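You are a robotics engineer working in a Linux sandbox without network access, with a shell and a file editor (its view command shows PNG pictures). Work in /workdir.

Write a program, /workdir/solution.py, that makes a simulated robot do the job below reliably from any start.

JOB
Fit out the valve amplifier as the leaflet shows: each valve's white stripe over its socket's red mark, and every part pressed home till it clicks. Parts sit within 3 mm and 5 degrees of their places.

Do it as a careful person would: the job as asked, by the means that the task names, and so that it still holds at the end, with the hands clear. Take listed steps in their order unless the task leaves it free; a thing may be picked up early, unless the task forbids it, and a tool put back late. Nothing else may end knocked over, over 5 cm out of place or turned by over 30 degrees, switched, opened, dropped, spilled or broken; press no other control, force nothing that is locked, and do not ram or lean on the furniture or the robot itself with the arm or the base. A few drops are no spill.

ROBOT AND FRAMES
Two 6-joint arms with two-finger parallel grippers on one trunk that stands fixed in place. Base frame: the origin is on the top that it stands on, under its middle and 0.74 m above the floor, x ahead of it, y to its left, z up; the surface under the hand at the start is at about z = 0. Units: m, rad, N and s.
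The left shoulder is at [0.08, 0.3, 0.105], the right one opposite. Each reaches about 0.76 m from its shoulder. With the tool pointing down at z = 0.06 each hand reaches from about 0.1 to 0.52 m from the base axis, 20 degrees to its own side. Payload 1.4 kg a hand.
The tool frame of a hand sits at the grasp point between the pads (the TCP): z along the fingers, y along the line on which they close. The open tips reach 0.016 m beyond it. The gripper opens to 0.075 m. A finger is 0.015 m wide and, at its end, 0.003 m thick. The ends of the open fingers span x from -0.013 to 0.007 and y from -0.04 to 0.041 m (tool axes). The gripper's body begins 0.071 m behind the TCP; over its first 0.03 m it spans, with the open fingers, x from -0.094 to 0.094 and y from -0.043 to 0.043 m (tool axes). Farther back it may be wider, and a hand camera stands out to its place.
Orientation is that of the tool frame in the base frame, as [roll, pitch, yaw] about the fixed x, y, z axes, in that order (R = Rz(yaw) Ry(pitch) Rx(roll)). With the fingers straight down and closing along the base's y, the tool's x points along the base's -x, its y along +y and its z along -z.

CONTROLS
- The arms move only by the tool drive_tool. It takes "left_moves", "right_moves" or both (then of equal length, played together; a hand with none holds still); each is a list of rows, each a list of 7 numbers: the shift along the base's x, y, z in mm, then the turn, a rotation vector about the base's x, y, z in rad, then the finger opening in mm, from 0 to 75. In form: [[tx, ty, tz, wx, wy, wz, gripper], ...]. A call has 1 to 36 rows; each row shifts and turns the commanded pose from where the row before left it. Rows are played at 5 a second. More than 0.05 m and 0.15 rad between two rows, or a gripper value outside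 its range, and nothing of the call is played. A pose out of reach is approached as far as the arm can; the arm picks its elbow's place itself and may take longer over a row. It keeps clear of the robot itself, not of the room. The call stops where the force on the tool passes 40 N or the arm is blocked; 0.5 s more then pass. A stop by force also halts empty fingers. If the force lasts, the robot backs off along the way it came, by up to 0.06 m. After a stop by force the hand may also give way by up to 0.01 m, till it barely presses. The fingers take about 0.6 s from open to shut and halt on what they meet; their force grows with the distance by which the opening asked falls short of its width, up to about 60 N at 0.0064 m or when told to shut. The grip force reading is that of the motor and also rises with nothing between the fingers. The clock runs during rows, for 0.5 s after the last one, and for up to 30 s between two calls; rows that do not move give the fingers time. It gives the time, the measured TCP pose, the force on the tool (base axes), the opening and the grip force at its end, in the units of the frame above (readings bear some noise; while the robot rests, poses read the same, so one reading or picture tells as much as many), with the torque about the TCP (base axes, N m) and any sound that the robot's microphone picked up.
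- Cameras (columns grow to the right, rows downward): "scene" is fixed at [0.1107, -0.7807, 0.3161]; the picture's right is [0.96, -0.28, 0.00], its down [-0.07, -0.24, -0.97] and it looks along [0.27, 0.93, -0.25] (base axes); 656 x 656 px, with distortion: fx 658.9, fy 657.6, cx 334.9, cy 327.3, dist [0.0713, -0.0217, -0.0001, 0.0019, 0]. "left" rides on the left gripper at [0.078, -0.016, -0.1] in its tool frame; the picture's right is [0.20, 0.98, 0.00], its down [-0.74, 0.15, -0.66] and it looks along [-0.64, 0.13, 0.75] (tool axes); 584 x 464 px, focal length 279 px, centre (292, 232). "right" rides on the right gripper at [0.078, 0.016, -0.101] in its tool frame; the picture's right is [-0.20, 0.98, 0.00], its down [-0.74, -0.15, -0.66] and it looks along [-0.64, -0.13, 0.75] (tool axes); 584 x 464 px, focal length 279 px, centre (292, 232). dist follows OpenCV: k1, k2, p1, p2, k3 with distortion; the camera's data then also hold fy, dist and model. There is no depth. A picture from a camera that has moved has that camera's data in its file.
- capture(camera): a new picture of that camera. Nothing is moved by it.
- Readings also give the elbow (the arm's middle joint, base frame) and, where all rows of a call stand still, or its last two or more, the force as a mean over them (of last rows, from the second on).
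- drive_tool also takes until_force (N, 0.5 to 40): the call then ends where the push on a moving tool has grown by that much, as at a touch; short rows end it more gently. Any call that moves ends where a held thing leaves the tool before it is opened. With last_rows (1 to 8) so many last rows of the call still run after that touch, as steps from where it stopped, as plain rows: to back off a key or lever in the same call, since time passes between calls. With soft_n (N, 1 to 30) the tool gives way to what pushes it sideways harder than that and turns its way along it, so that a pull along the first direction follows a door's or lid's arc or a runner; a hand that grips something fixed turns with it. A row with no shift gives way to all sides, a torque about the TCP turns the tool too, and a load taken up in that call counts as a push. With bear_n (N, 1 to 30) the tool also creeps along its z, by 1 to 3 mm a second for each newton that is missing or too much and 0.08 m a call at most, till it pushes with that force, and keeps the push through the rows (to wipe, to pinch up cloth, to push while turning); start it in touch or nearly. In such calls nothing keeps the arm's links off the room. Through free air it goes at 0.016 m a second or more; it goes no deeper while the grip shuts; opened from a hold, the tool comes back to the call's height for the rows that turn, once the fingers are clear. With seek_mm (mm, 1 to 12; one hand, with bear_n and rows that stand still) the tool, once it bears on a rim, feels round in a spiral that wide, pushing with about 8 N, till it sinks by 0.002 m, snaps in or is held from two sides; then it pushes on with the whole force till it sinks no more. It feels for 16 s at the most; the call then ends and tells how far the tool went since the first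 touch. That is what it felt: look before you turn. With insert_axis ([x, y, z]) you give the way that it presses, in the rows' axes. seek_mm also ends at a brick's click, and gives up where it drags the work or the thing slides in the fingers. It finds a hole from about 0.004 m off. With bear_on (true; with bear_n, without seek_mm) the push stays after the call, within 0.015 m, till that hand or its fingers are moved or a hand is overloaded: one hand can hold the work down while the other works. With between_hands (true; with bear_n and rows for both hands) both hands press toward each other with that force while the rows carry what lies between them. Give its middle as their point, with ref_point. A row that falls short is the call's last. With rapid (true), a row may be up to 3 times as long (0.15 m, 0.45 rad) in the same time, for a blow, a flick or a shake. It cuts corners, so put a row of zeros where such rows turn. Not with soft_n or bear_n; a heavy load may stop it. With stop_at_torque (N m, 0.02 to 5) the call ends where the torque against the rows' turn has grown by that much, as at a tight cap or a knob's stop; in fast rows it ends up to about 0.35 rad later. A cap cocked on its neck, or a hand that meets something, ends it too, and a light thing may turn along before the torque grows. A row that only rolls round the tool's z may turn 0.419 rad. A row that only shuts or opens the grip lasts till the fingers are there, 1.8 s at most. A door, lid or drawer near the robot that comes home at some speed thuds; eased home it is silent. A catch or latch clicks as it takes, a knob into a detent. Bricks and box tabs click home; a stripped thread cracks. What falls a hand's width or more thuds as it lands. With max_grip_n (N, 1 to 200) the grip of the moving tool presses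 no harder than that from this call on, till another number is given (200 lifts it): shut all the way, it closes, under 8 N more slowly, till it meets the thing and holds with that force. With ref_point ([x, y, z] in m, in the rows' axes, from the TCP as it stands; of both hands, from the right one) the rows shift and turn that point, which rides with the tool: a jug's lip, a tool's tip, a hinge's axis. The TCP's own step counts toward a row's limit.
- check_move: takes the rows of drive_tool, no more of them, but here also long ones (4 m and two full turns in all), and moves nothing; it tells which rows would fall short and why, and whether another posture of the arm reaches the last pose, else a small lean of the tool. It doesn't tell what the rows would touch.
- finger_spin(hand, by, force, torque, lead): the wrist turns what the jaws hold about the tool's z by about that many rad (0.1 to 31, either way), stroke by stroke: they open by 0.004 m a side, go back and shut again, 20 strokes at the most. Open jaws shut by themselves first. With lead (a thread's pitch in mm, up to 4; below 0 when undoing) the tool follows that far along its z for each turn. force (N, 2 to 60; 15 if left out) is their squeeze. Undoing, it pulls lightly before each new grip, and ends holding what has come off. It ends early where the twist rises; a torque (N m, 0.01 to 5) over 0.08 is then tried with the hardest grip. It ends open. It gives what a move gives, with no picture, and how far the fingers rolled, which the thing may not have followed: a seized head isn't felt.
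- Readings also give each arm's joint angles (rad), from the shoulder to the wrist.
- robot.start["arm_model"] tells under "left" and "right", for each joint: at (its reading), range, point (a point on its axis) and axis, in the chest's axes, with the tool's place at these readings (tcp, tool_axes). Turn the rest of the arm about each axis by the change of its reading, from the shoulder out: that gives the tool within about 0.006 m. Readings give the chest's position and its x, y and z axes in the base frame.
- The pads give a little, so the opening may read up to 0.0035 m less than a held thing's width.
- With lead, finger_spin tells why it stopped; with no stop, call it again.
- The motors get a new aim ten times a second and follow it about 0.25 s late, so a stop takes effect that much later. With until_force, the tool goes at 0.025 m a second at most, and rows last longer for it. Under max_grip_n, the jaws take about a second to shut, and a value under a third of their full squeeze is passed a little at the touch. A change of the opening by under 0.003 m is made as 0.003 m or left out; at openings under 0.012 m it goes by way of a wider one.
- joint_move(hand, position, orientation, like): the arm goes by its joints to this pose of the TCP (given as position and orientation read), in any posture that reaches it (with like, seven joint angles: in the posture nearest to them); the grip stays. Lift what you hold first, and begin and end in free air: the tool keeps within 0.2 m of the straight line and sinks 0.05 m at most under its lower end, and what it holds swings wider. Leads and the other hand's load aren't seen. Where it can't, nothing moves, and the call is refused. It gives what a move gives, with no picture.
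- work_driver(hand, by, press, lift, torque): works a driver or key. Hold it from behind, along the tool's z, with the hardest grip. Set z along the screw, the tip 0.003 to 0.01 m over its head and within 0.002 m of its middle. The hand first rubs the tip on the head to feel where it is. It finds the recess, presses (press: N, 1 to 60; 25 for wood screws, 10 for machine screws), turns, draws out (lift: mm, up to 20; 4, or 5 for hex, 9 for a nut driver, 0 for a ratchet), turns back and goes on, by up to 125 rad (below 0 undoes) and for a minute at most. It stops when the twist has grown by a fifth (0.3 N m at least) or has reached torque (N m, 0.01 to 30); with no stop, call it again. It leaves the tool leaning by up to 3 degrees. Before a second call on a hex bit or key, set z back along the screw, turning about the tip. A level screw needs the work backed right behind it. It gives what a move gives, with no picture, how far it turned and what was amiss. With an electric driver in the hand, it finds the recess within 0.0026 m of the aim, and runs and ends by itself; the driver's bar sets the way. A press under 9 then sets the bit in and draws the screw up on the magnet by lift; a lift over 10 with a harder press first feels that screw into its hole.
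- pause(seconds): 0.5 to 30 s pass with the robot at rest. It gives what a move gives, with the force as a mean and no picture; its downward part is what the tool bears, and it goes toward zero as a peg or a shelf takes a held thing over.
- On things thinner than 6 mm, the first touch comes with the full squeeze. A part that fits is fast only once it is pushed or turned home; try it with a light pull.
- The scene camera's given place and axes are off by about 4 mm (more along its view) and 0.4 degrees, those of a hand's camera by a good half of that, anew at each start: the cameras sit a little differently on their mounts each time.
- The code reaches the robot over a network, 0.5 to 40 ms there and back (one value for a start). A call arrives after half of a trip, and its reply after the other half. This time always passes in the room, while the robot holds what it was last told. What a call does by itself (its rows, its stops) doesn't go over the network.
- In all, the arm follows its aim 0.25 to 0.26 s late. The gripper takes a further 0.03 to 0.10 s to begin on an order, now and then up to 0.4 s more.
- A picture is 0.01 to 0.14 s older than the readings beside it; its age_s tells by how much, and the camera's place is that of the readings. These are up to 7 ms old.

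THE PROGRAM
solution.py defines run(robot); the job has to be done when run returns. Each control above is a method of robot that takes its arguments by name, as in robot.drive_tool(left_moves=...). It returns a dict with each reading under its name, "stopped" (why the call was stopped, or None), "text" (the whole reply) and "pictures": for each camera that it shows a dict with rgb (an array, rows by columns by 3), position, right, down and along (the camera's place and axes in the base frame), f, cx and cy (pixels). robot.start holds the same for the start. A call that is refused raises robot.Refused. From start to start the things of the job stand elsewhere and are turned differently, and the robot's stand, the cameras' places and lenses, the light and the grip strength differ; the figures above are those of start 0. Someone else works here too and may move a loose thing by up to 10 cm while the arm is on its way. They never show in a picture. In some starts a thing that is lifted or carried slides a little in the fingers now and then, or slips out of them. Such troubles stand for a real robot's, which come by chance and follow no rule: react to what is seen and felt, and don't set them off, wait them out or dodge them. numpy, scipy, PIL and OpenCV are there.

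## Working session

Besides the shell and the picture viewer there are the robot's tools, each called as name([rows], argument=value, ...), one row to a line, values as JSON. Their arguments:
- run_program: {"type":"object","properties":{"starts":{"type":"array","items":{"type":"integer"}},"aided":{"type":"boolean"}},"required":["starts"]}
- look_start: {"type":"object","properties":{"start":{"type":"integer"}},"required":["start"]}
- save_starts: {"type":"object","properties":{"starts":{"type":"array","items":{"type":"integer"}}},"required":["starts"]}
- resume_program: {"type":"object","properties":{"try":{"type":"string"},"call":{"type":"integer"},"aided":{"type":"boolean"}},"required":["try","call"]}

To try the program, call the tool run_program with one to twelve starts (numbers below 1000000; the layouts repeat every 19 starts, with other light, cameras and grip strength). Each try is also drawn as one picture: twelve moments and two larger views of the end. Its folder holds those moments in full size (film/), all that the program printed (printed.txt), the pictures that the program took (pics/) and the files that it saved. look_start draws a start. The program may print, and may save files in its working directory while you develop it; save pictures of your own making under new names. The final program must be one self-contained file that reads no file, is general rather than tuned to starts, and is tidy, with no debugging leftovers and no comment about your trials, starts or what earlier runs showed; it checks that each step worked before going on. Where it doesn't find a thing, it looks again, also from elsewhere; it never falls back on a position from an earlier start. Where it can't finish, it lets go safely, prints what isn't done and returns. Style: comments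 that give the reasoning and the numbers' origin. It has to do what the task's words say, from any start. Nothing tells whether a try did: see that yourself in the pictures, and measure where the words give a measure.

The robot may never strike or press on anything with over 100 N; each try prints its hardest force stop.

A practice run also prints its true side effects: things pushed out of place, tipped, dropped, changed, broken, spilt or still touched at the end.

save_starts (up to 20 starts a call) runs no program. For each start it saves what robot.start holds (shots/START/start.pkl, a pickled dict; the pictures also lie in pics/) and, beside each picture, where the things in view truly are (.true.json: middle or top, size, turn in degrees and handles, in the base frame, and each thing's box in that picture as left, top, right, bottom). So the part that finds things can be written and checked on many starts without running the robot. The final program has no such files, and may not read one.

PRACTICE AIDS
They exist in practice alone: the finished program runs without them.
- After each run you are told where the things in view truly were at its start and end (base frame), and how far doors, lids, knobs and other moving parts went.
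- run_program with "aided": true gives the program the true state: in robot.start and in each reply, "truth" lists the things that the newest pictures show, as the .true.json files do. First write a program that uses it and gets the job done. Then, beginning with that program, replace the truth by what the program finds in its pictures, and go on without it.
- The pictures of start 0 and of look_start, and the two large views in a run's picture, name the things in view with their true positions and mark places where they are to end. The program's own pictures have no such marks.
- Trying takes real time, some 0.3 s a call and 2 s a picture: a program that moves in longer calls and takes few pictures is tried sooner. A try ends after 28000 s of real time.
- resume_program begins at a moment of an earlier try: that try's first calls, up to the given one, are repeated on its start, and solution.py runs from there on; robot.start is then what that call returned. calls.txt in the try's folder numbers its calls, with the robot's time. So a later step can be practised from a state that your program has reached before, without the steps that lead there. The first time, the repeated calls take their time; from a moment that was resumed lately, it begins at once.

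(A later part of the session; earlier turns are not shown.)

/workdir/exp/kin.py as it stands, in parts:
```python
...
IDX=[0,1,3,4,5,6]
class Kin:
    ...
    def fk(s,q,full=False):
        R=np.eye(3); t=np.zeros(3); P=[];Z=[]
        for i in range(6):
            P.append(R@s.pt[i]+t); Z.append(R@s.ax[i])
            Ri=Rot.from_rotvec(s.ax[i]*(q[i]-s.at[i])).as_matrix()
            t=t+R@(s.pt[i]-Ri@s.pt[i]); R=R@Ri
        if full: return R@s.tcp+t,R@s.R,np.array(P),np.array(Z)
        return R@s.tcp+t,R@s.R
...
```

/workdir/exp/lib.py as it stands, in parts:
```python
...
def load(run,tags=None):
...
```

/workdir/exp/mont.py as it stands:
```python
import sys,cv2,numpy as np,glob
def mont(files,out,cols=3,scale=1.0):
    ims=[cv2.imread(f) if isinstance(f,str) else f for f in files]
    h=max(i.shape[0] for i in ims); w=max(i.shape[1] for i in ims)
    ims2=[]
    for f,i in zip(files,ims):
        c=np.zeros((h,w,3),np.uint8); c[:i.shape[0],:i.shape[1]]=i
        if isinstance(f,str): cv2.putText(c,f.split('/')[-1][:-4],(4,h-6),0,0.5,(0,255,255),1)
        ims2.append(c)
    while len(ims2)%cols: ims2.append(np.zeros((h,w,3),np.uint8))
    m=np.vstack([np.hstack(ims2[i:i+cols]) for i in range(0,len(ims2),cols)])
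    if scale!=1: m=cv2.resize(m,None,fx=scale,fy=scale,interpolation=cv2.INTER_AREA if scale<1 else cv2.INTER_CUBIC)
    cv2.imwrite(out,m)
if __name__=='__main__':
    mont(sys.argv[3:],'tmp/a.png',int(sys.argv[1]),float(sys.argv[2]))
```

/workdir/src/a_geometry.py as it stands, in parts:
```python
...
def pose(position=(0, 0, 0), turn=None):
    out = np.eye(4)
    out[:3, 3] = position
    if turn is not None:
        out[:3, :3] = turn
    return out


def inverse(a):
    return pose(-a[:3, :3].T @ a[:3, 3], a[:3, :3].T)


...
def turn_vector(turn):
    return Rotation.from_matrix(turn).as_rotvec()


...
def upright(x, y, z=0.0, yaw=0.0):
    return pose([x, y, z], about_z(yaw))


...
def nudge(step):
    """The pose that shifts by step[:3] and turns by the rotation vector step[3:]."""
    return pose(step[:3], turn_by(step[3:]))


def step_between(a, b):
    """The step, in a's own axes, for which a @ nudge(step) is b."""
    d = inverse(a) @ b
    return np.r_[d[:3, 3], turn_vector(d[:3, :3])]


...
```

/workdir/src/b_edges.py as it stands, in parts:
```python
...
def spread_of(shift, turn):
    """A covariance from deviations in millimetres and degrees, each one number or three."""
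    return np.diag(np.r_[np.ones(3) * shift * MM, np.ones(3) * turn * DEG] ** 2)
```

View /workdir/start0/pics/000_scene.png

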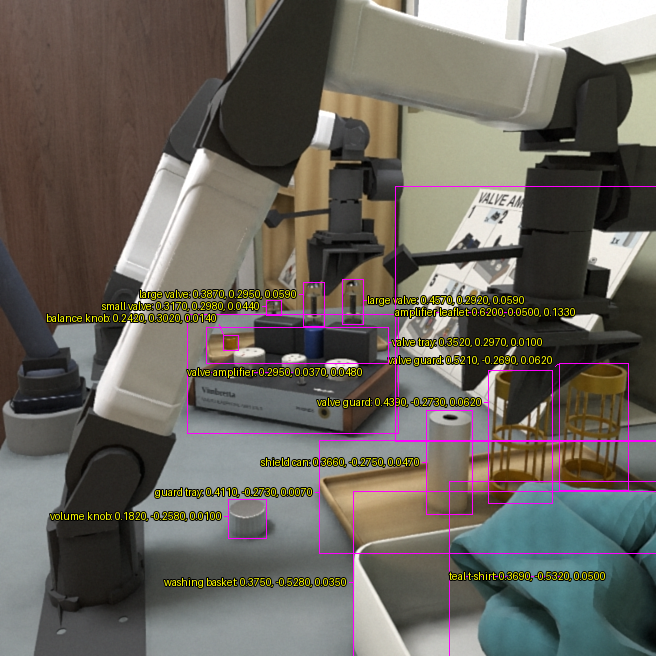

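```bash
cd /workdir; cat start0/pics/000_scene*.json | head -c 3000; ls shots/0 shots/0/pics; python3 -c "
import pickle
s=pickle.load(open('shots/0/start.pkl','rb'))
print(s.keys()); print(s['arm_model']['left']); print(s['text'])
"; cat shots/0/pics/*scene.true.json
```

```text
{"position": [0.1107, -0.7807, 0.3161], "right": [0.9599, -0.2804, 0.0], "down": [-0.0703, -0.2407, -0.9681], "along": [0.2714, 0.9292, -0.2507], "f": 658.9, "cx": 334.9, "cy": 327.3, "fy": 657.6, "dist": [0.0713, -0.0217, -0.0001, 0.0019, 0], "model": "radial", "age_s": 0.051}shots/0:
pics
start.pkl

shots/0/pics:
000_left.json
000_left.png
000_left.true.json
000_right.json
000_right.png
000_right.true.json
000_scene.json
000_scene.png
000_scene.true.json
dict_keys(['stopped', 'text', 'time', 'left_position', 'left_orientation', 'left_wrist_force', 'left_moment', 'left_gripper_width', 'left_finger_force', 'left_joint angles', 'left_elbow', 'right_position', 'right_orientation', 'right_wrist_force', 'right_moment', 'right_gripper_width', 'right_finger_force', 'right_joint angles', 'right_elbow', 'chest position', 'chest axes', 'pictures', 'arm_model'])
{'at': [0.00716, 0.45117, 0.0, 1.33204, 1.38474, 1.56608, 0.00663], 'range': [[-2.58309, 3.01942], [-1.53589, 2.05949], [0.0, 0.0], [0.03491, 3.05433], [-1.53589, 1.53589], [0.03491, 3.10669], [-2.05949, 2.05949]], 'point': [[0.06, 0.3, -0.0409], [0.08, 0.2998, 0.0], [0.08, 0.2998, 0.0], [0.1951, 0.299, 0.2376], [0.4472, 0.2972, 0.2446], [0.4848, 0.2969, 0.1696], [0.4443, 0.2971, 0.1354]], 'axis': [[0.0, 0.0, -1.0], [0.0072, 1.0, 0.0], [0.0, 0.0, 0.0], [0.0072, 1.0, 0.0], [0.0072, 1.0, 0.0], [0.9996, -0.0072, -0.0264], [0.0265, 0.0046, 0.9996]], 'slides': [False, False, False, False, False, False, False], 'tcp': [0.3969, 0.2965, 0.0056], 'tool_axes':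 [[-0.9997, 0.0005, 0.0265], [0.0004, 1.0, -0.0046], [-0.0265, -0.0046, -0.9996]]}
time: 0.0
left_position: [0.3971, 0.2965, 0.1104]
left_orientation: [-3.136, -0.026, -3.141]
left_wrist_force: [0.2, 0.1, -0.1]
left_moment: [-0.01, 0.01, 0.0]
left_gripper_width: 0.0749
left_finger_force: 0.1
left_joint angles: [0.007, 0.45, 0.0, 1.332, 1.384, 1.566, 0.007]
left_elbow: [0.195, 0.2991, 0.3431]
right_position: [0.3941, -0.2946, 0.1204]
right_orientation: [3.126, -0.047, 3.141]
right_wrist_force: [-0.4, 0.1, -0.1]
right_moment: [0.02, 0.0, 0.0]
right_gripper_width: 0.0749
right_finger_force: 0.1
right_joint angles: [0.007, 0.463, 0.0, 1.281, 1.445, 1.555, 0.007]
right_elbow: [0.1981, -0.2989, 0.3411]
chest position: [0.0001, 0.0, 0.105]
chest axes: [[1.0, 0.0, 0.0], [0.0, 1.0, 0.0], [0.0, 0.0, 1.0]]
{"time_s": 0.0, "things": [{"name": "valve amplifier", "centre": [0.295, 0.037, 0.048], "size": [0.23, 0.17, 0.096], "yaw": -40.0, "tilt": 0, "foot_top_z": [0.0, 0.096], "box": [187, 314, 398, 433]}, {"name": "large valve", "centre": [0.457, 0.292, 0.059], "size": [0.037, 0.037, 0.107], "yaw": -93.0, "tilt": 0, "foot_top_z": [0.005, 0.112], "box": [342, 279, 363, 324]}, {"name": "large valve", "centre": [0.387, 0.295, 0.059], "size": [0.037, 0.037, 0.107], "yaw": -93.0, "tilt": 0, "foot_top_z": [0.005, 0.112], "box": [303, 282, 324, 326]}, {"name": "small valve", "centre": [0.317, 0.298, 0.044], "size": [0.028, 0.028, 0.078], "yaw": -93.0, "tilt": 0, "foot_top_z": [0.005, 0.083], "box": [266, 300, 281, 315]}, {"name": "shield can", "centre": [0.366, -0.275, 0.047], "size": [0.037, 0.035, 0.086], "yaw": -88.0, "tilt": 0, "foot_top_z": [0.004, 0.09], "box": [426, 410, 472, 514]}, {"name": "valve guard", "centre": [0.521, -0.269, 0.062], "size": [0.05, 0.048, 0.116], "yaw": -88.0, "tilt":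 0, "foot_top_z": [0.004, 0.12], "box": [559, 363, 628, 490]}, {"name": "valve guard", "centre": [0.439, -0.273, 0.062], "size": [0.05, 0.048, 0.116], "yaw": -83.0, "tilt": 0, "foot_top_z": [0.004, 0.12], "box": [488, 370, 552, 503]}, {"name": "volume knob", "centre": [0.182, -0.258, 0.01], "size": [0.032, 0.032, 0.02], "yaw": -162.0, "tilt": 0, "foot_top_z": [0.0, 0.02], "box": [228, 499, 266, 538]}, {"name": "balance knob", "centre": [0.242, 0.302, 0.014], "size": [0.024, 0.024, 0.02], "yaw": -93.0, "tilt": 0, "foot_top_z": [0.004, 0.024], "box": [223, 335, 238, 350]}, {"name": "valve tray", "centre": [0.352, 0.297, 0.01], "size": [0.14, 0.3, 0.019], "yaw": -93.0, "tilt": 0, "foot_top_z": [0.0, 0.019], "box": [206, 327, 388, 363]}, {"name": "guard tray", "centre": [0.411, -0.273, 0.007], "size": [0.14, 0.3, 0.013], "yaw": -88.0, "tilt": 0, "foot_top_z": [0.0, 0.013], "box": [319, 440, 669, 553]}, {"name": "teal t-shirt", "centre": [0.369, -0.532, 0.05], "corners": [[0.464, -0.612, 0.009], [0.487, -0.486, 0.014], [0.283, -0.444, 0.072], [0.267, -0.627, 0.019]], "top_z": 0.145, "own_corners": [[0.326, -0.63, 0.006], [0.345, -0.598, 0.005], [0.409, -0.628, 0.035], [0.394, -0.628, 0.008]], "lies_open": 0.12, "neck": [0.391, -0.473, 0.083], "box": [449, 481, 678, 669]}, {"name": "washing basket", "centre": [0.375, -0.528, 0.035], "size": [0.3, 0.232, 0.07], "yaw": 180.0, "tilt": 0, "foot_top_z": [0.0, 0.07], "box": [353, 491, 678, 669]}, {"name": "amplifier leaflet", "centre": [0.62, 0.05, 0.133], "size": [0.42, 0.193, 0.265], "yaw": -90.0, "tilt": 0, "foot_top_z": [0.0, 0.265], "box": [395, 186, 669, 441]}]}
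```

```bash
cd /workdir; cat > exp/armerr.py <<'EOF'
from lib import *
from kin import Kin, IDX
D=pickle.load(open('tmp/armerr.pkl','rb'))
from scipy.optimize import least_squares
groups={}
for d in D: groups.setdefault((d[0],d[1]),[]).append(d)
for (run,h),G in groups.items():
    st=pickle.load(open(f'shots/{run.split("start")[1]}/start.pkl','rb'))
    k=Kin(st,h)
    # true camera pose
    rows=[]
    for run,cam,share,found,A,last,tool,mount,place,spread in G:
        q=np.array(last[h+'_joint angles'])[IDX]
        Ct=A@inverse(place); Tt=Ct@inverse(mount)
        p,R,P,Z=k.fk(q,True)
        J=np.vstack([np.cross(Z,p-P).T,Z.T])
        e=np.r_[Tt[:3,3]-tool[:3,3],turn_vector(Tt[:3,:3]@tool[:3,:3].T)]
        dq=np.linalg.solve(J,e)
        rows.append(np.r_[q,e*[1e3,1e3,1e3,57.3,57.3,57.3],dq*57.3])
    rows=np.array(rows)
    print(run,h,len(G))
    if run.endswith('t0'): print(np.round(rows,1))
    print(' mean',np.round(rows[:,6:].mean(0),1),'\n std ',np.round(rows[:,6:].std(0),1))
EOF
python3 exp/armerr.py
```

```text
007_start0 left 15
[[ 0.7 -0.4  2.1  0.8  1.4 -0.3  0.4  0.7 -0.3 -0.6  0.9  0.9 -0.8  0.1  0.   0.  -0.8  0.7]
 [ 0.7 -0.   1.8  1.1  1.3 -0.7 -1.3 -0.7 -0.6 -0.2  0.7  0.9 -0.   0.1  0.1 -0.1 -0.3  1. ]
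 [ 0.8  0.   1.6  1.   1.5 -0.2  0.3 -0.2 -0.6 -0.4  0.8  0.9 -0.4  0.3 -0.2  0.1 -0.6  0.9]
 [ 0.9  0.2  1.4  1.4  1.8  0.9  0.9  0.6 -1.6 -0.4  0.   1.1 -0.3 -0.3  0.7 -0.6 -0.2  0.8]
 [ 0.7 -0.1  1.5  1.4  1.4 -0.5 -0.8 -0.5 -0.3 -0.4  0.6  0.8 -0.2 -0.   0.1 -0.1 -0.4  0.9]
 [ 0.9  0.3  1.3  1.5  1.7  1.7  1.1  1.8 -1.5 -0.1 -0.1  1.1 -0.3 -0.4  0.9 -0.5  0.   0.8]
 [ 0.8 -0.1  1.9  0.8  1.5 -0.1 -0.7 -0.4 -0.3 -0.5  0.9  0.7 -0.3  0.2 -0.2  0.2 -0.6  0.9]
 [ 0.8  0.3  1.3  1.4  1.6  0.3 -0.2 -0.8 -1.  -0.4  0.4  0.9 -0.2  0.   0.2 -0.2 -0.4  0.8]
 [ 0.7 -0.   1.5  1.5  1.4 -0.7 -1.3 -1.   1.5  0.2  0.3  1.1  0.3  0.3 -0.7  0.5  0.3  1.4]
 [ 0.5 -0.2  2.   0.8  0.9 -0.8 -1.7 -1.7  0.2 -0.3  1.1  0.6  0.2  0.1 -0.1 -0.1 -0.2  1.4]
 [ 1.3 -0.2  1.9  1.1  2.   0.9  1.5  1.5 -1.4 -0.6  0.4  0.9 -0.7 -0.5  0.7 -0.5 -0.4  0.4]
 [ 0.9  0.2  1.5  1.5  1.5 -1.5 -2.5  0.4 -1.4 -0.2  0.2  1.   0.2 -0.5  0.8 -0.6 -0.3  1.1]
 [ 0.9  0.3  1.2  1.5  1.5 -0.4 -0.8 -0.9 -1.7 -0.5  0.6  0.8 -0.2 -0.1  0.5 -0.5 -0.7  0.7]
 [ 1.   0.   1.6  1.1  1.8  0.5  0.6 -0.  -0.9 -0.5  0.5  0.9 -0.4  0.1  0.1 -0.1 -0.4  0.8]
 [ 1.1 -0.1  1.9  1.   2.1  1.   1.6  1.1 -1.2 -0.8  0.3  0.8 -0.6 -0.3  0.5 -0.6 -0.5  0.4]]
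 mean [-0.2 -0.  -0.7 -0.4  0.5  0.9 -0.2 -0.1  0.2 -0.2 -0.4  0.9] 
 std  [1.2 1.  0.8 0.2 0.3 0.1 0.3 0.3 0.4 0.3 0.3 0.3]
007_start0 right 16
[[ 0.9  0.6  0.9  1.5  1.8  0.9 -0.7  3.   0.3 -0.3 -0.5 -0.3  0.6  0.6 -1.   0.4  0.7  0.8]
 [ 0.9  0.2  1.4  1.3  1.6  0.1 -2.5  2.9  0.5 -0.3 -0.8 -0.3  1.1  0.  -0.1 -0.1  1.3  1.1]
 [ 0.6 -0.1  1.7  1.2  1.1 -0.8 -3.4  1.5  2.5 -0.1 -1.  -0.3  1.1 -1.1  0.5 -0.7  1.2  1.1]
 [ 1.1 -0.   1.5  1.2  1.8  0.4 -4.3  4.3 -0.8 -0.5 -0.9 -0.3  1.8  0.5 -0.3  0.1  1.8  1.4]
 [ 1.2  0.5  1.1  1.5  2.1  1.4 -1.2  4.2 -2.8 -0.7 -0.4 -0.4  0.6  1.7 -1.9  1.3  0.7  1.2]
 [ 0.5  0.1  1.6  1.3  0.8 -1.4 -2.1  0.2  1.9  0.  -0.9 -0.4  0.4 -1.4  1.1 -1.2  0.5  1. ]
 [ 1.   0.4  1.2  1.2  1.6  0.  -1.9  1.5 -0.4 -0.3 -0.8 -0.2  0.7 -0.2  0.4 -0.4  1.1  0.6]
 [ 1.5  0.2  1.5  1.4  2.3  1.4 -3.   4.6 -3.9 -0.9 -0.7 -0.5  1.   2.1 -1.4  1.4  0.9  1.8]
 [ 1.   0.1  1.7  0.9  1.5 -0.1 -2.5  1.4 -0.2 -0.5 -0.8 -0.2  1.  -0.1  0.1 -0.1  1.4  0.7]
 [ 1.2 -0.3  2.   0.7  1.8  0.3 -3.8  2.7 -0.5 -0.7 -0.8 -0.2  1.7  0.5 -0.3  0.3  2.   0.8]
 [ 1.   0.4  1.2  1.4  1.7  0.7 -1.7  4.2 -0.1 -0.7 -0.3 -0.2  0.9  1.2 -1.7  1.1  0.9  0.9]
 [ 1.2  0.   1.6  1.1  2.1  0.9 -2.9  3.7 -1.3 -0.7 -0.6 -0.3  1.2  1.1 -0.8  0.7  1.3  1.2]
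 [ 0.9  0.2  1.3  1.4  1.4 -0.6 -3.5  2.4  0.2  0.  -1.  -0.1  1.1 -0.7  0.9 -0.9  1.1  1. ]
 [ 0.9  0.2  1.3  1.3  1.3 -0.6 -3.6  1.9  0.2 -0.1 -1.  -0.1  1.1 -0.9  1.1 -1.   1.1  1. ]
 [ 0.6 -0.1  1.8  1.1  1.1 -0.8 -3.6  1.   3.2 -0.5 -0.8 -0.3  1.2 -0.9  0.  -0.   1.4  1.2]
 [ 1.4 -0.1  1.9  0.9  2.3  0.9 -3.3  3.5 -1.6 -1.  -0.6 -0.3  1.2  1.7 -1.3  1.4  1.3  1.4]]
 mean [-2.7  2.7 -0.2 -0.5 -0.8 -0.3  1.1  0.3 -0.3  0.1  1.2  1.1] 
 std  [1.  1.3 1.7 0.3 0.2 0.1 0.4 1.1 0.9 0.8 0.4 0.3]
007_start5 left 11
 mean [ 2.5 13.3 -2.9  3.4  2.2 -0.4 -1.5  2.2 -2.3  4.2  0.8 -2.1] 
 std  [1.9 2.  3.2 0.4 0.4 0.1 0.4 0.7 1.3 0.9 0.7 0.3]
007_start5 right 12
 mean [-6.  -1.2 -5.6  0.3  1.8 -1.2  0.1 -0.5  1.7 -0.1 -1.1  2. ] 
 std  [1.1 0.7 1.9 0.3 0.1 0.5 0.3 0.5 0.8 0.7 0.2 0.5]
007_start9 left 9
 mean [ 3.6 10.9 -9.2  3.9  2.1 -3.8 -1.4  2.7 -2.2  3.8 -0.8 -5.5] 
 std  [0.7 2.2 1.7 1.  0.7 0.2 0.2 0.4 0.8 0.6 0.2 0.3]
007_start9 right 15
 mean [-5.4 -1.4  3.8  1.8  0.9 -3.7 -0.2 -1.8  1.8 -0.8 -0.5  4.4] 
 std  [1.9 3.5 1.  1.  1.  0.4 0.7 0.4 0.6 0.4 0.3 0.7]
007_start11 left 16
 mean [ 4.   7.3 -4.   3.1  0.4 -1.  -0.7  1.5 -1.2  2.3  0.8 -2.2] 
 std  [2.7 2.2 1.4 0.7 0.6 0.2 0.5 0.4 0.9 0.7 0.2 0.5]
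007_start11 right 13
 mean [ 1.2 -5.4 -1.7 -1.4  1.2  0.4 -0.8  0.8 -0.8  1.7 -0.4 -1.2] 
 std  [0.8 1.2 0.7 0.2 0.2 0.1 0.4 0.2 0.4 0.3 0.3 0.3]
```

```bash
cd /workdir; cat > exp/armerr.py <<'EOF'
from lib import *
from kin import Kin, IDX
D=pickle.load(open('tmp/armerr.pkl','rb'))
from scipy.optimize import least_squares
groups={}
for d in D: groups.setdefault((d[0],d[1]),[]).append(d)
def grav(k,q):
    p,R,P,Z=k.fk(q,True)
    # point masses: at elbow, wrist, tool
    pts=[(1,(P[1]+P[2])/2,1.2),(2,(P[2]+P[3])/2,1.0),(3,P[4],0.4),(4,P[5],0.4),(5,p+R@[-0.044,0,-0.09],0.8)]
    return np.array([sum(Z[j]@np.cross(c-P[j],[0,0,-9.81*m]) for i,c,m in pts if i>=j) for j in range(6)])
for mode in ('off','off+sag','off+sag+scale'):
  print(mode)
  for (run,h),G in groups.items():
    st=pickle.load(open(f'shots/{run.split("start")[1]}/start.pkl','rb'))
    k=Kin(st,h)
    Q=[np.array(g[5][h+'_joint angles'])[IDX] for g in G]
    T=[grav(k,q) for q in Q]
    def res(x,raw=False):
        out=[];rw=[]
        for g,q,t in zip(G,Q,T):
            run_,cam,share,found,A,last,tool,mount,place,spread=g
            dq=x[:6]*DEG
            if 'sag' in mode: dq=dq+x[15:21]*DEG*t/np.array([1,5,4,0.5,0.5,0.5])
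            if 'scale' in mode: dq=dq+x[21:27]*DEG*(q-k.at)
            p0,R0=k.fk(q); p1,R1=k.fk(q+dq)
            Tt=pose(p1,R1)@inverse(pose(p0,R0))@tool
            C=Tt@mount@nudge(np.r_[x[6:9]*MM,x[9:12]*DEG])
            pl=inverse(C)@A@upright(x[12]*MM,x[13]*MM,0,x[14]*DEG)
            e=step_between(place,pl)
            rw.append(e*[1e3,1e3,1e3,57.3,57.3,57.3])
            out.append(np.linalg.solve(np.linalg.cholesky(spread+spread_of(0.2,0.05)),e))
        if raw: return np.array(rw)
        return np.r_[np.concatenate(out),x[:6]/2,x[6:9]/2,x[9:12]/0.3,x[12:15]/0.3,x[15:21]/1,x[21:27]/1]
    s=least_squares(res,np.zeros(27)); r=res(s.x,True)
    print(run[4:],h,'off',np.round(s.x[:6],1),'cam',np.round(s.x[6:12],1),'sag',np.round(s.x[15:21],1) if 'sag' in mode else '',np.round(s.x[21:],1) if 'scale' in mode else '','rms',np.round(np.sqrt((r**2).mean(0)),2))
EOF
python3 exp/armerr.py
```

```text
off
start0 left off [-0.2 -0.2  0.4 -0.2 -0.3  1.5] cam [-0.4  0.8  1.7 -0.   0.1  0.1] sag   rms [0.5  0.79 0.63 0.2  0.11 0.1 ]
start0 right off [ 0.   0.2  0.4 -0.6 -0.2 -0.9] cam [ 3.   0.9 -2.2 -0.3 -0.3 -0.4] sag   rms [0.64 0.73 0.86 0.36 0.26 0.17]
start5 left off [-0.8 -0.   0.7  2.6  1.4  0.2] cam [ 3.6  2.  -1.1  0.4 -0.1 -0.2] sag   rms [0.88 0.95 0.85 0.23 0.16 0.09]
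start5 right off [-0.6  0.5 -0.1  0.4 -2.3  0.9] cam [ 0.7 -3.1 -0.6 -0.4 -0.4 -0.4] sag   rms [0.94 0.45 0.61 0.29 0.13 0.18]
start9 left off [-1.4  1.6 -0.2  2.7 -0.3 -4.6] cam [-1.2  2.4  0.3  0.1 -0.2 -0. ] sag   rms [0.6  0.82 0.99 0.18 0.11 0.17]
start9 right off [-0.  -0.4  0.1 -0.7 -0.7  3.7] cam [-2.1 -0.2 -4.6 -0.1 -0.   0.1] sag   rms [0.68 0.73 0.69 0.17 0.13 0.14]
start11 left off [-1.   0.2  0.5  2.1  0.6 -1.4] cam [-2.5  0.8  0.2 -0.1  0.1  0.3] sag   rms [1.05 0.79 0.61 0.3  0.26 0.15]
start11 right off [-0.7  0.3 -0.3  1.6 -0.3 -0.3] cam [ 0.1  0.2  1.1  0.3 -0.1 -0.1] sag   rms [0.49 0.63 0.36 0.22 0.07 0.09]
off+sag
start0 left off [-0.2 -0.6  0.2 -0.  -0.3  1.5] cam [-0.3 -0.4  2.7 -0.1  0.1  0.1] sag [-0.   0.2  0.   0.2  0.2 -0. ]  rms [0.33 0.75 0.51 0.2  0.1  0.1 ]
start0 right off [ 0.1  0.1  0.1 -0.6 -0.2 -0.9] cam [ 2.9  0.7 -2.  -0.3 -0.3 -0.4] sag [ 0.   0.   0.1  0.1  0.  -0. ]  rms [0.67 0.7  0.85 0.35 0.26 0.17]
start5 left off [-0.8  1.5 -4.6  3.   1.7 -0.6] cam [ 3.1  1.2 -1.5  0.6 -0.4 -0.5] sag [ 0.  -0.4  2.8 -0.2 -1.2  0. ]  rms [0.59 0.98 0.45 0.21 0.21 0.14]
start5 right off [-0.5 -0.3  3.2 -0.4 -2.1  0.9] cam [ 0.1 -2.  -0.3 -0.4 -0.4 -0.3] sag [-0.   0.2 -1.6  0.3  0.2  0. ]  rms [0.92 0.43 0.45 0.27 0.12 0.19]
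start9 left off [-1.5  3.4 -3.8  3.5 -0.6 -4.9] cam [-1.6 -0.7  0.9  0.1 -0.1  0.1] sag [-0.  -0.6  1.2  0.1 -0.3 -0. ]  rms [0.53 0.7  0.52 0.24 0.08 0.17]
start9 right off [-0.  -1.8  1.  -1.  -0.7  3.7] cam [-2.4 -0.1 -4.3 -0.1  0.   0.2] sag [ 0.   0.6 -0.2  0.1  0.2 -0. ]  rms [0.59 0.73 0.45 0.15 0.14 0.14]
start11 left off [-1.   1.   0.6  2.   0.6 -1.5] cam [-2.4  0.6  0.3  0.   0.1  0.2] sag [ 0.  -0.4 -0.4  0.1 -0.2 -0. ]  rms [1.14 0.49 0.63 0.3  0.27 0.15]
start11 right off [-0.7  0.4 -1.2  1.8 -0.3 -0.4] cam [-0.1 -1.1  2.1  0.2 -0.1 -0.1] sag [-0.   0.   0.2  0.2  0.2 -0. ]  rms [0.26 0.6  0.38 0.19 0.07 0.1 ]
off+sag+scale
start0 left off [-0.1 -1.   0.4  0.  -0.3  1.5] cam [-0.2 -0.6  2.8 -0.2  0.1  0.1] sag [ 0.   0.5 -0.3  0.2  0.4 -0. ] [-0.1 -0.2  0.2  0.2  0.1  0.1] rms [0.31 0.73 0.45 0.2  0.1  0.09]
start0 right off [-0.2 -0.4  1.3  0.3 -0.1 -0.8] cam [ 2.7 -2.3 -0.4 -0.5 -0.3 -0.4] sag [ 0.   0.5 -1.4 -0.   0.2 -0. ] [ 0.3 -0.6  0.3 -0.8  0.   0.3] rms [0.66 0.64 0.83 0.31 0.26 0.14]
start5 left off [ 0.1  2.9 -4.9  2.7  1.6 -0.6] cam [ 2.9  2.7 -3.2  0.5 -0.2 -0.4] sag [ 0.  -1.2  3.1 -0.3 -1.1 -0. ] [-1.4  0.7 -0.6 -0.2 -0.6 -0.4] rms [0.5  0.65 0.42 0.24 0.21 0.15]
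start5 right off [-0.6 -1.2  3.9 -0.  -2.1  0.9] cam [ 0.6 -2.1  0.  -0.7 -0.3 -0.3] sag [ 0.   0.7 -2.2  0.2  1.1  0. ] [ 0.1 -0.8 -0.  -0.2  0.8  0.4] rms [0.87 0.45 0.43 0.26 0.11 0.17]
start9 left off [-1.5  1.7 -1.7  3.1 -0.6 -4.8] cam [-1.6  0.3  0.4  0.2 -0.   0.2] sag [ 0.   0.3  0.   0.3 -0.6 -0. ] [ 0.  -1.1  0.5  0.4 -0.2 -0. ] rms [0.41 0.77 0.43 0.22 0.09 0.18]
start9 right off [-0.3 -1.7  1.  -0.7 -0.7  3.7] cam [-2.4 -0.8 -3.2 -0.3  0.1  0.3] sag [ 0.   0.4 -0.2  0.1 -0.9  0. ] [ 0.5  0.1 -0.2 -0.4 -1.7  0.2] rms [0.58 0.66 0.4  0.14 0.13 0.15]
start11 left off [-0.3  2.7 -1.4  2.7  0.7 -1.5] cam [-1.9 -1.6  0.7 -0.2  0.1  0.2] sag [ 0.  -1.   0.2  0.  -0.1 -0. ] [-0.7  0.9  0.2  0.1 -0.2 -0.1] rms [0.96 0.56 0.58 0.29 0.25 0.17]
start11 right off [-0.2  0.3 -1.2  1.7 -0.3 -0.5] cam [-0.1 -0.5  1.5  0.2 -0.1 -0.1] sag [0.  0.3 0.2 0.2 0.5 0. ] [-0.6 -0.4 -0.   0.1  0.2  0. ] rms [0.25 0.52 0.33 0.19 0.08 0.08]
```

```bash
cd /workdir; cat exp/mont.py; ls runs/004_start6/pics runs/005_start9/pics runs/006_start0/pics; python3 exp/mont.py 3 1 $(ls runs/004_start6/pics/*left.png | tail -6)
```

```text
import sys,cv2,numpy as np,glob
def mont(files,out,cols=3,scale=1.0):
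    ims=[cv2.imread(f) if isinstance(f,str) else f for f in files]
    h=max(i.shape[0] for i in ims); w=max(i.shape[1] for i in ims)
    ims2=[]
    for f,i in zip(files,ims):
        c=np.zeros((h,w,3),np.uint8); c[:i.shape[0],:i.shape[1]]=i
        if isinstance(f,str): cv2.putText(c,f.split('/')[-1][:-4],(4,h-6),0,0.5,(0,255,255),1)
        ims2.append(c)
    while len(ims2)%cols: ims2.append(np.zeros((h,w,3),np.uint8))
    m=np.vstack([np.hstack(ims2[i:i+cols]) for i in range(0,len(ims2),cols)])
    if scale!=1: m=cv2.resize(m,None,fx=scale,fy=scale,interpolation=cv2.INTER_AREA if scale<1 else cv2.INTER_CUBIC)
    cv2.imwrite(out,m)
if __name__=='__main__':
    mont(sys.argv[3:],'tmp/a.png',int(sys.argv[1]),float(sys.argv[2]))
runs/004_start6/pics:
000_left.json
000_left.png
000_right.json
000_right.png
000_scene.json
000_scene.png
003_left.json
003_left.png
005_left.json
005_left.png
008_left.json
008_left.png
010_left.json
010_left.png
012_left.json
012_left.png
015_left.json
015_left.png
017_left.json
017_left.png
020_left.json
020_left.png
022_left.json
022_left.png
024_left.json
024_left.png
027_left.json
027_left.png
029_left.json
029_left.png
041_left.json
041_left.png
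054_left.json
054_left.png
066_left.json
066_left.png
079_left.json
079_left.png
091_left.json
091_left.png
103_left.json
103_left.png
107_left.json
107_left.png
109_left.json
109_left.png
112_left.json
112_left.png
114_left.json
114_left.png
116_left.json
116_left.png
119_left.json
119_left.png

runs/005_start9/pics:
000_left.json
000_left.png
000_right.json
000_right.png
000_scene.json
000_scene.png
003_right.json
003_right.png
005_right.json
005_right.png
008_right.json
008_right.png
011_right.json
011_right.png
014_right.json
014_right.png
016_right.json
016_right.png
018_right.json
018_right.png
025_left.json
025_left.png
027_left.json
027_left.png
029_left.json
029_left.png
032_left.json
032_left.png
034_left.json
034_left.png
037_left.json
037_left.png
038_right.json
038_right.png
040_left.json
040_left.png
041_right.json
041_right.png

runs/006_start0/pics:
000_left.json
000_left.png
000_right.json
000_right.png
000_scene.json
000_scene.png
005_scene.json
005_scene.png
007_scene.json
007_scene.png
009_scene.json
009_scene.png
011_scene.json
011_scene.png
012_scene.json
012_scene.png
013_scene.json
013_scene.png
014_scene.json
014_scene.png
```

View /workdir/tmp/a.png

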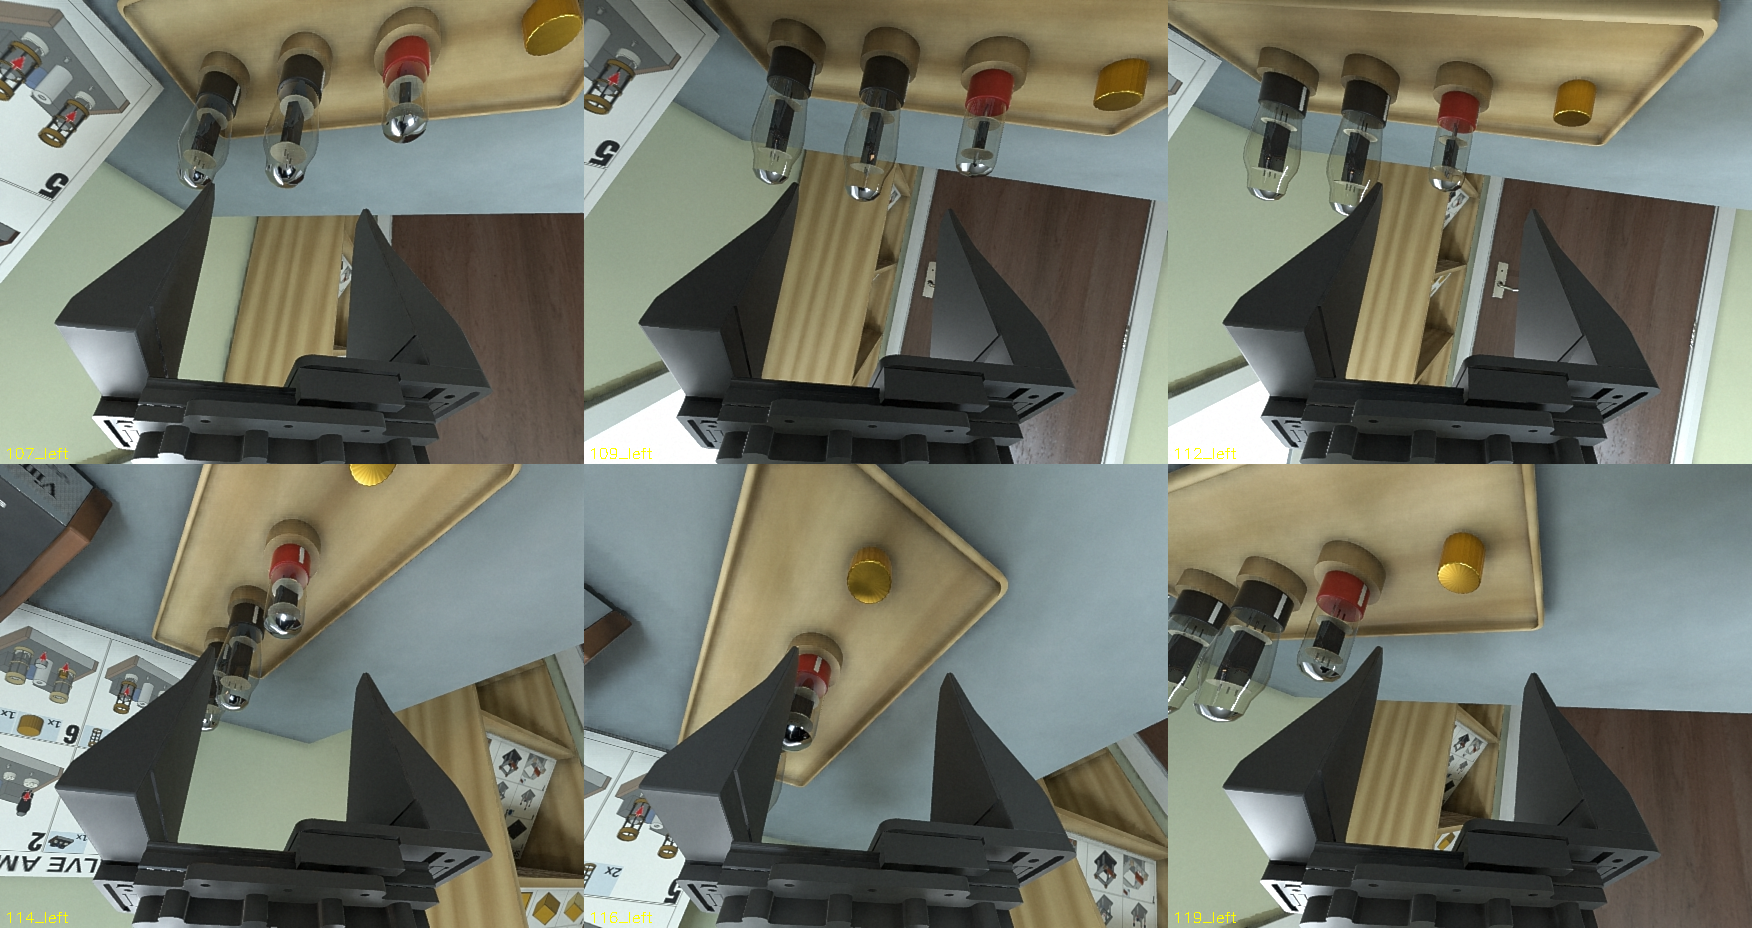

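```bash
cd /workdir; python3 exp/mont.py 3 1 runs/005_start9/pics/00[358]_right.png runs/005_start9/pics/01[168]_right.png; cp tmp/a.png tmp/b.png; python3 exp/mont.py 3 1 $(ls runs/007_start5/pics/*left.png | sed -n '2,4p') $(ls runs/007_start11/pics/*right.png | sed -n '2,4p')
```

```text
(no output)
```

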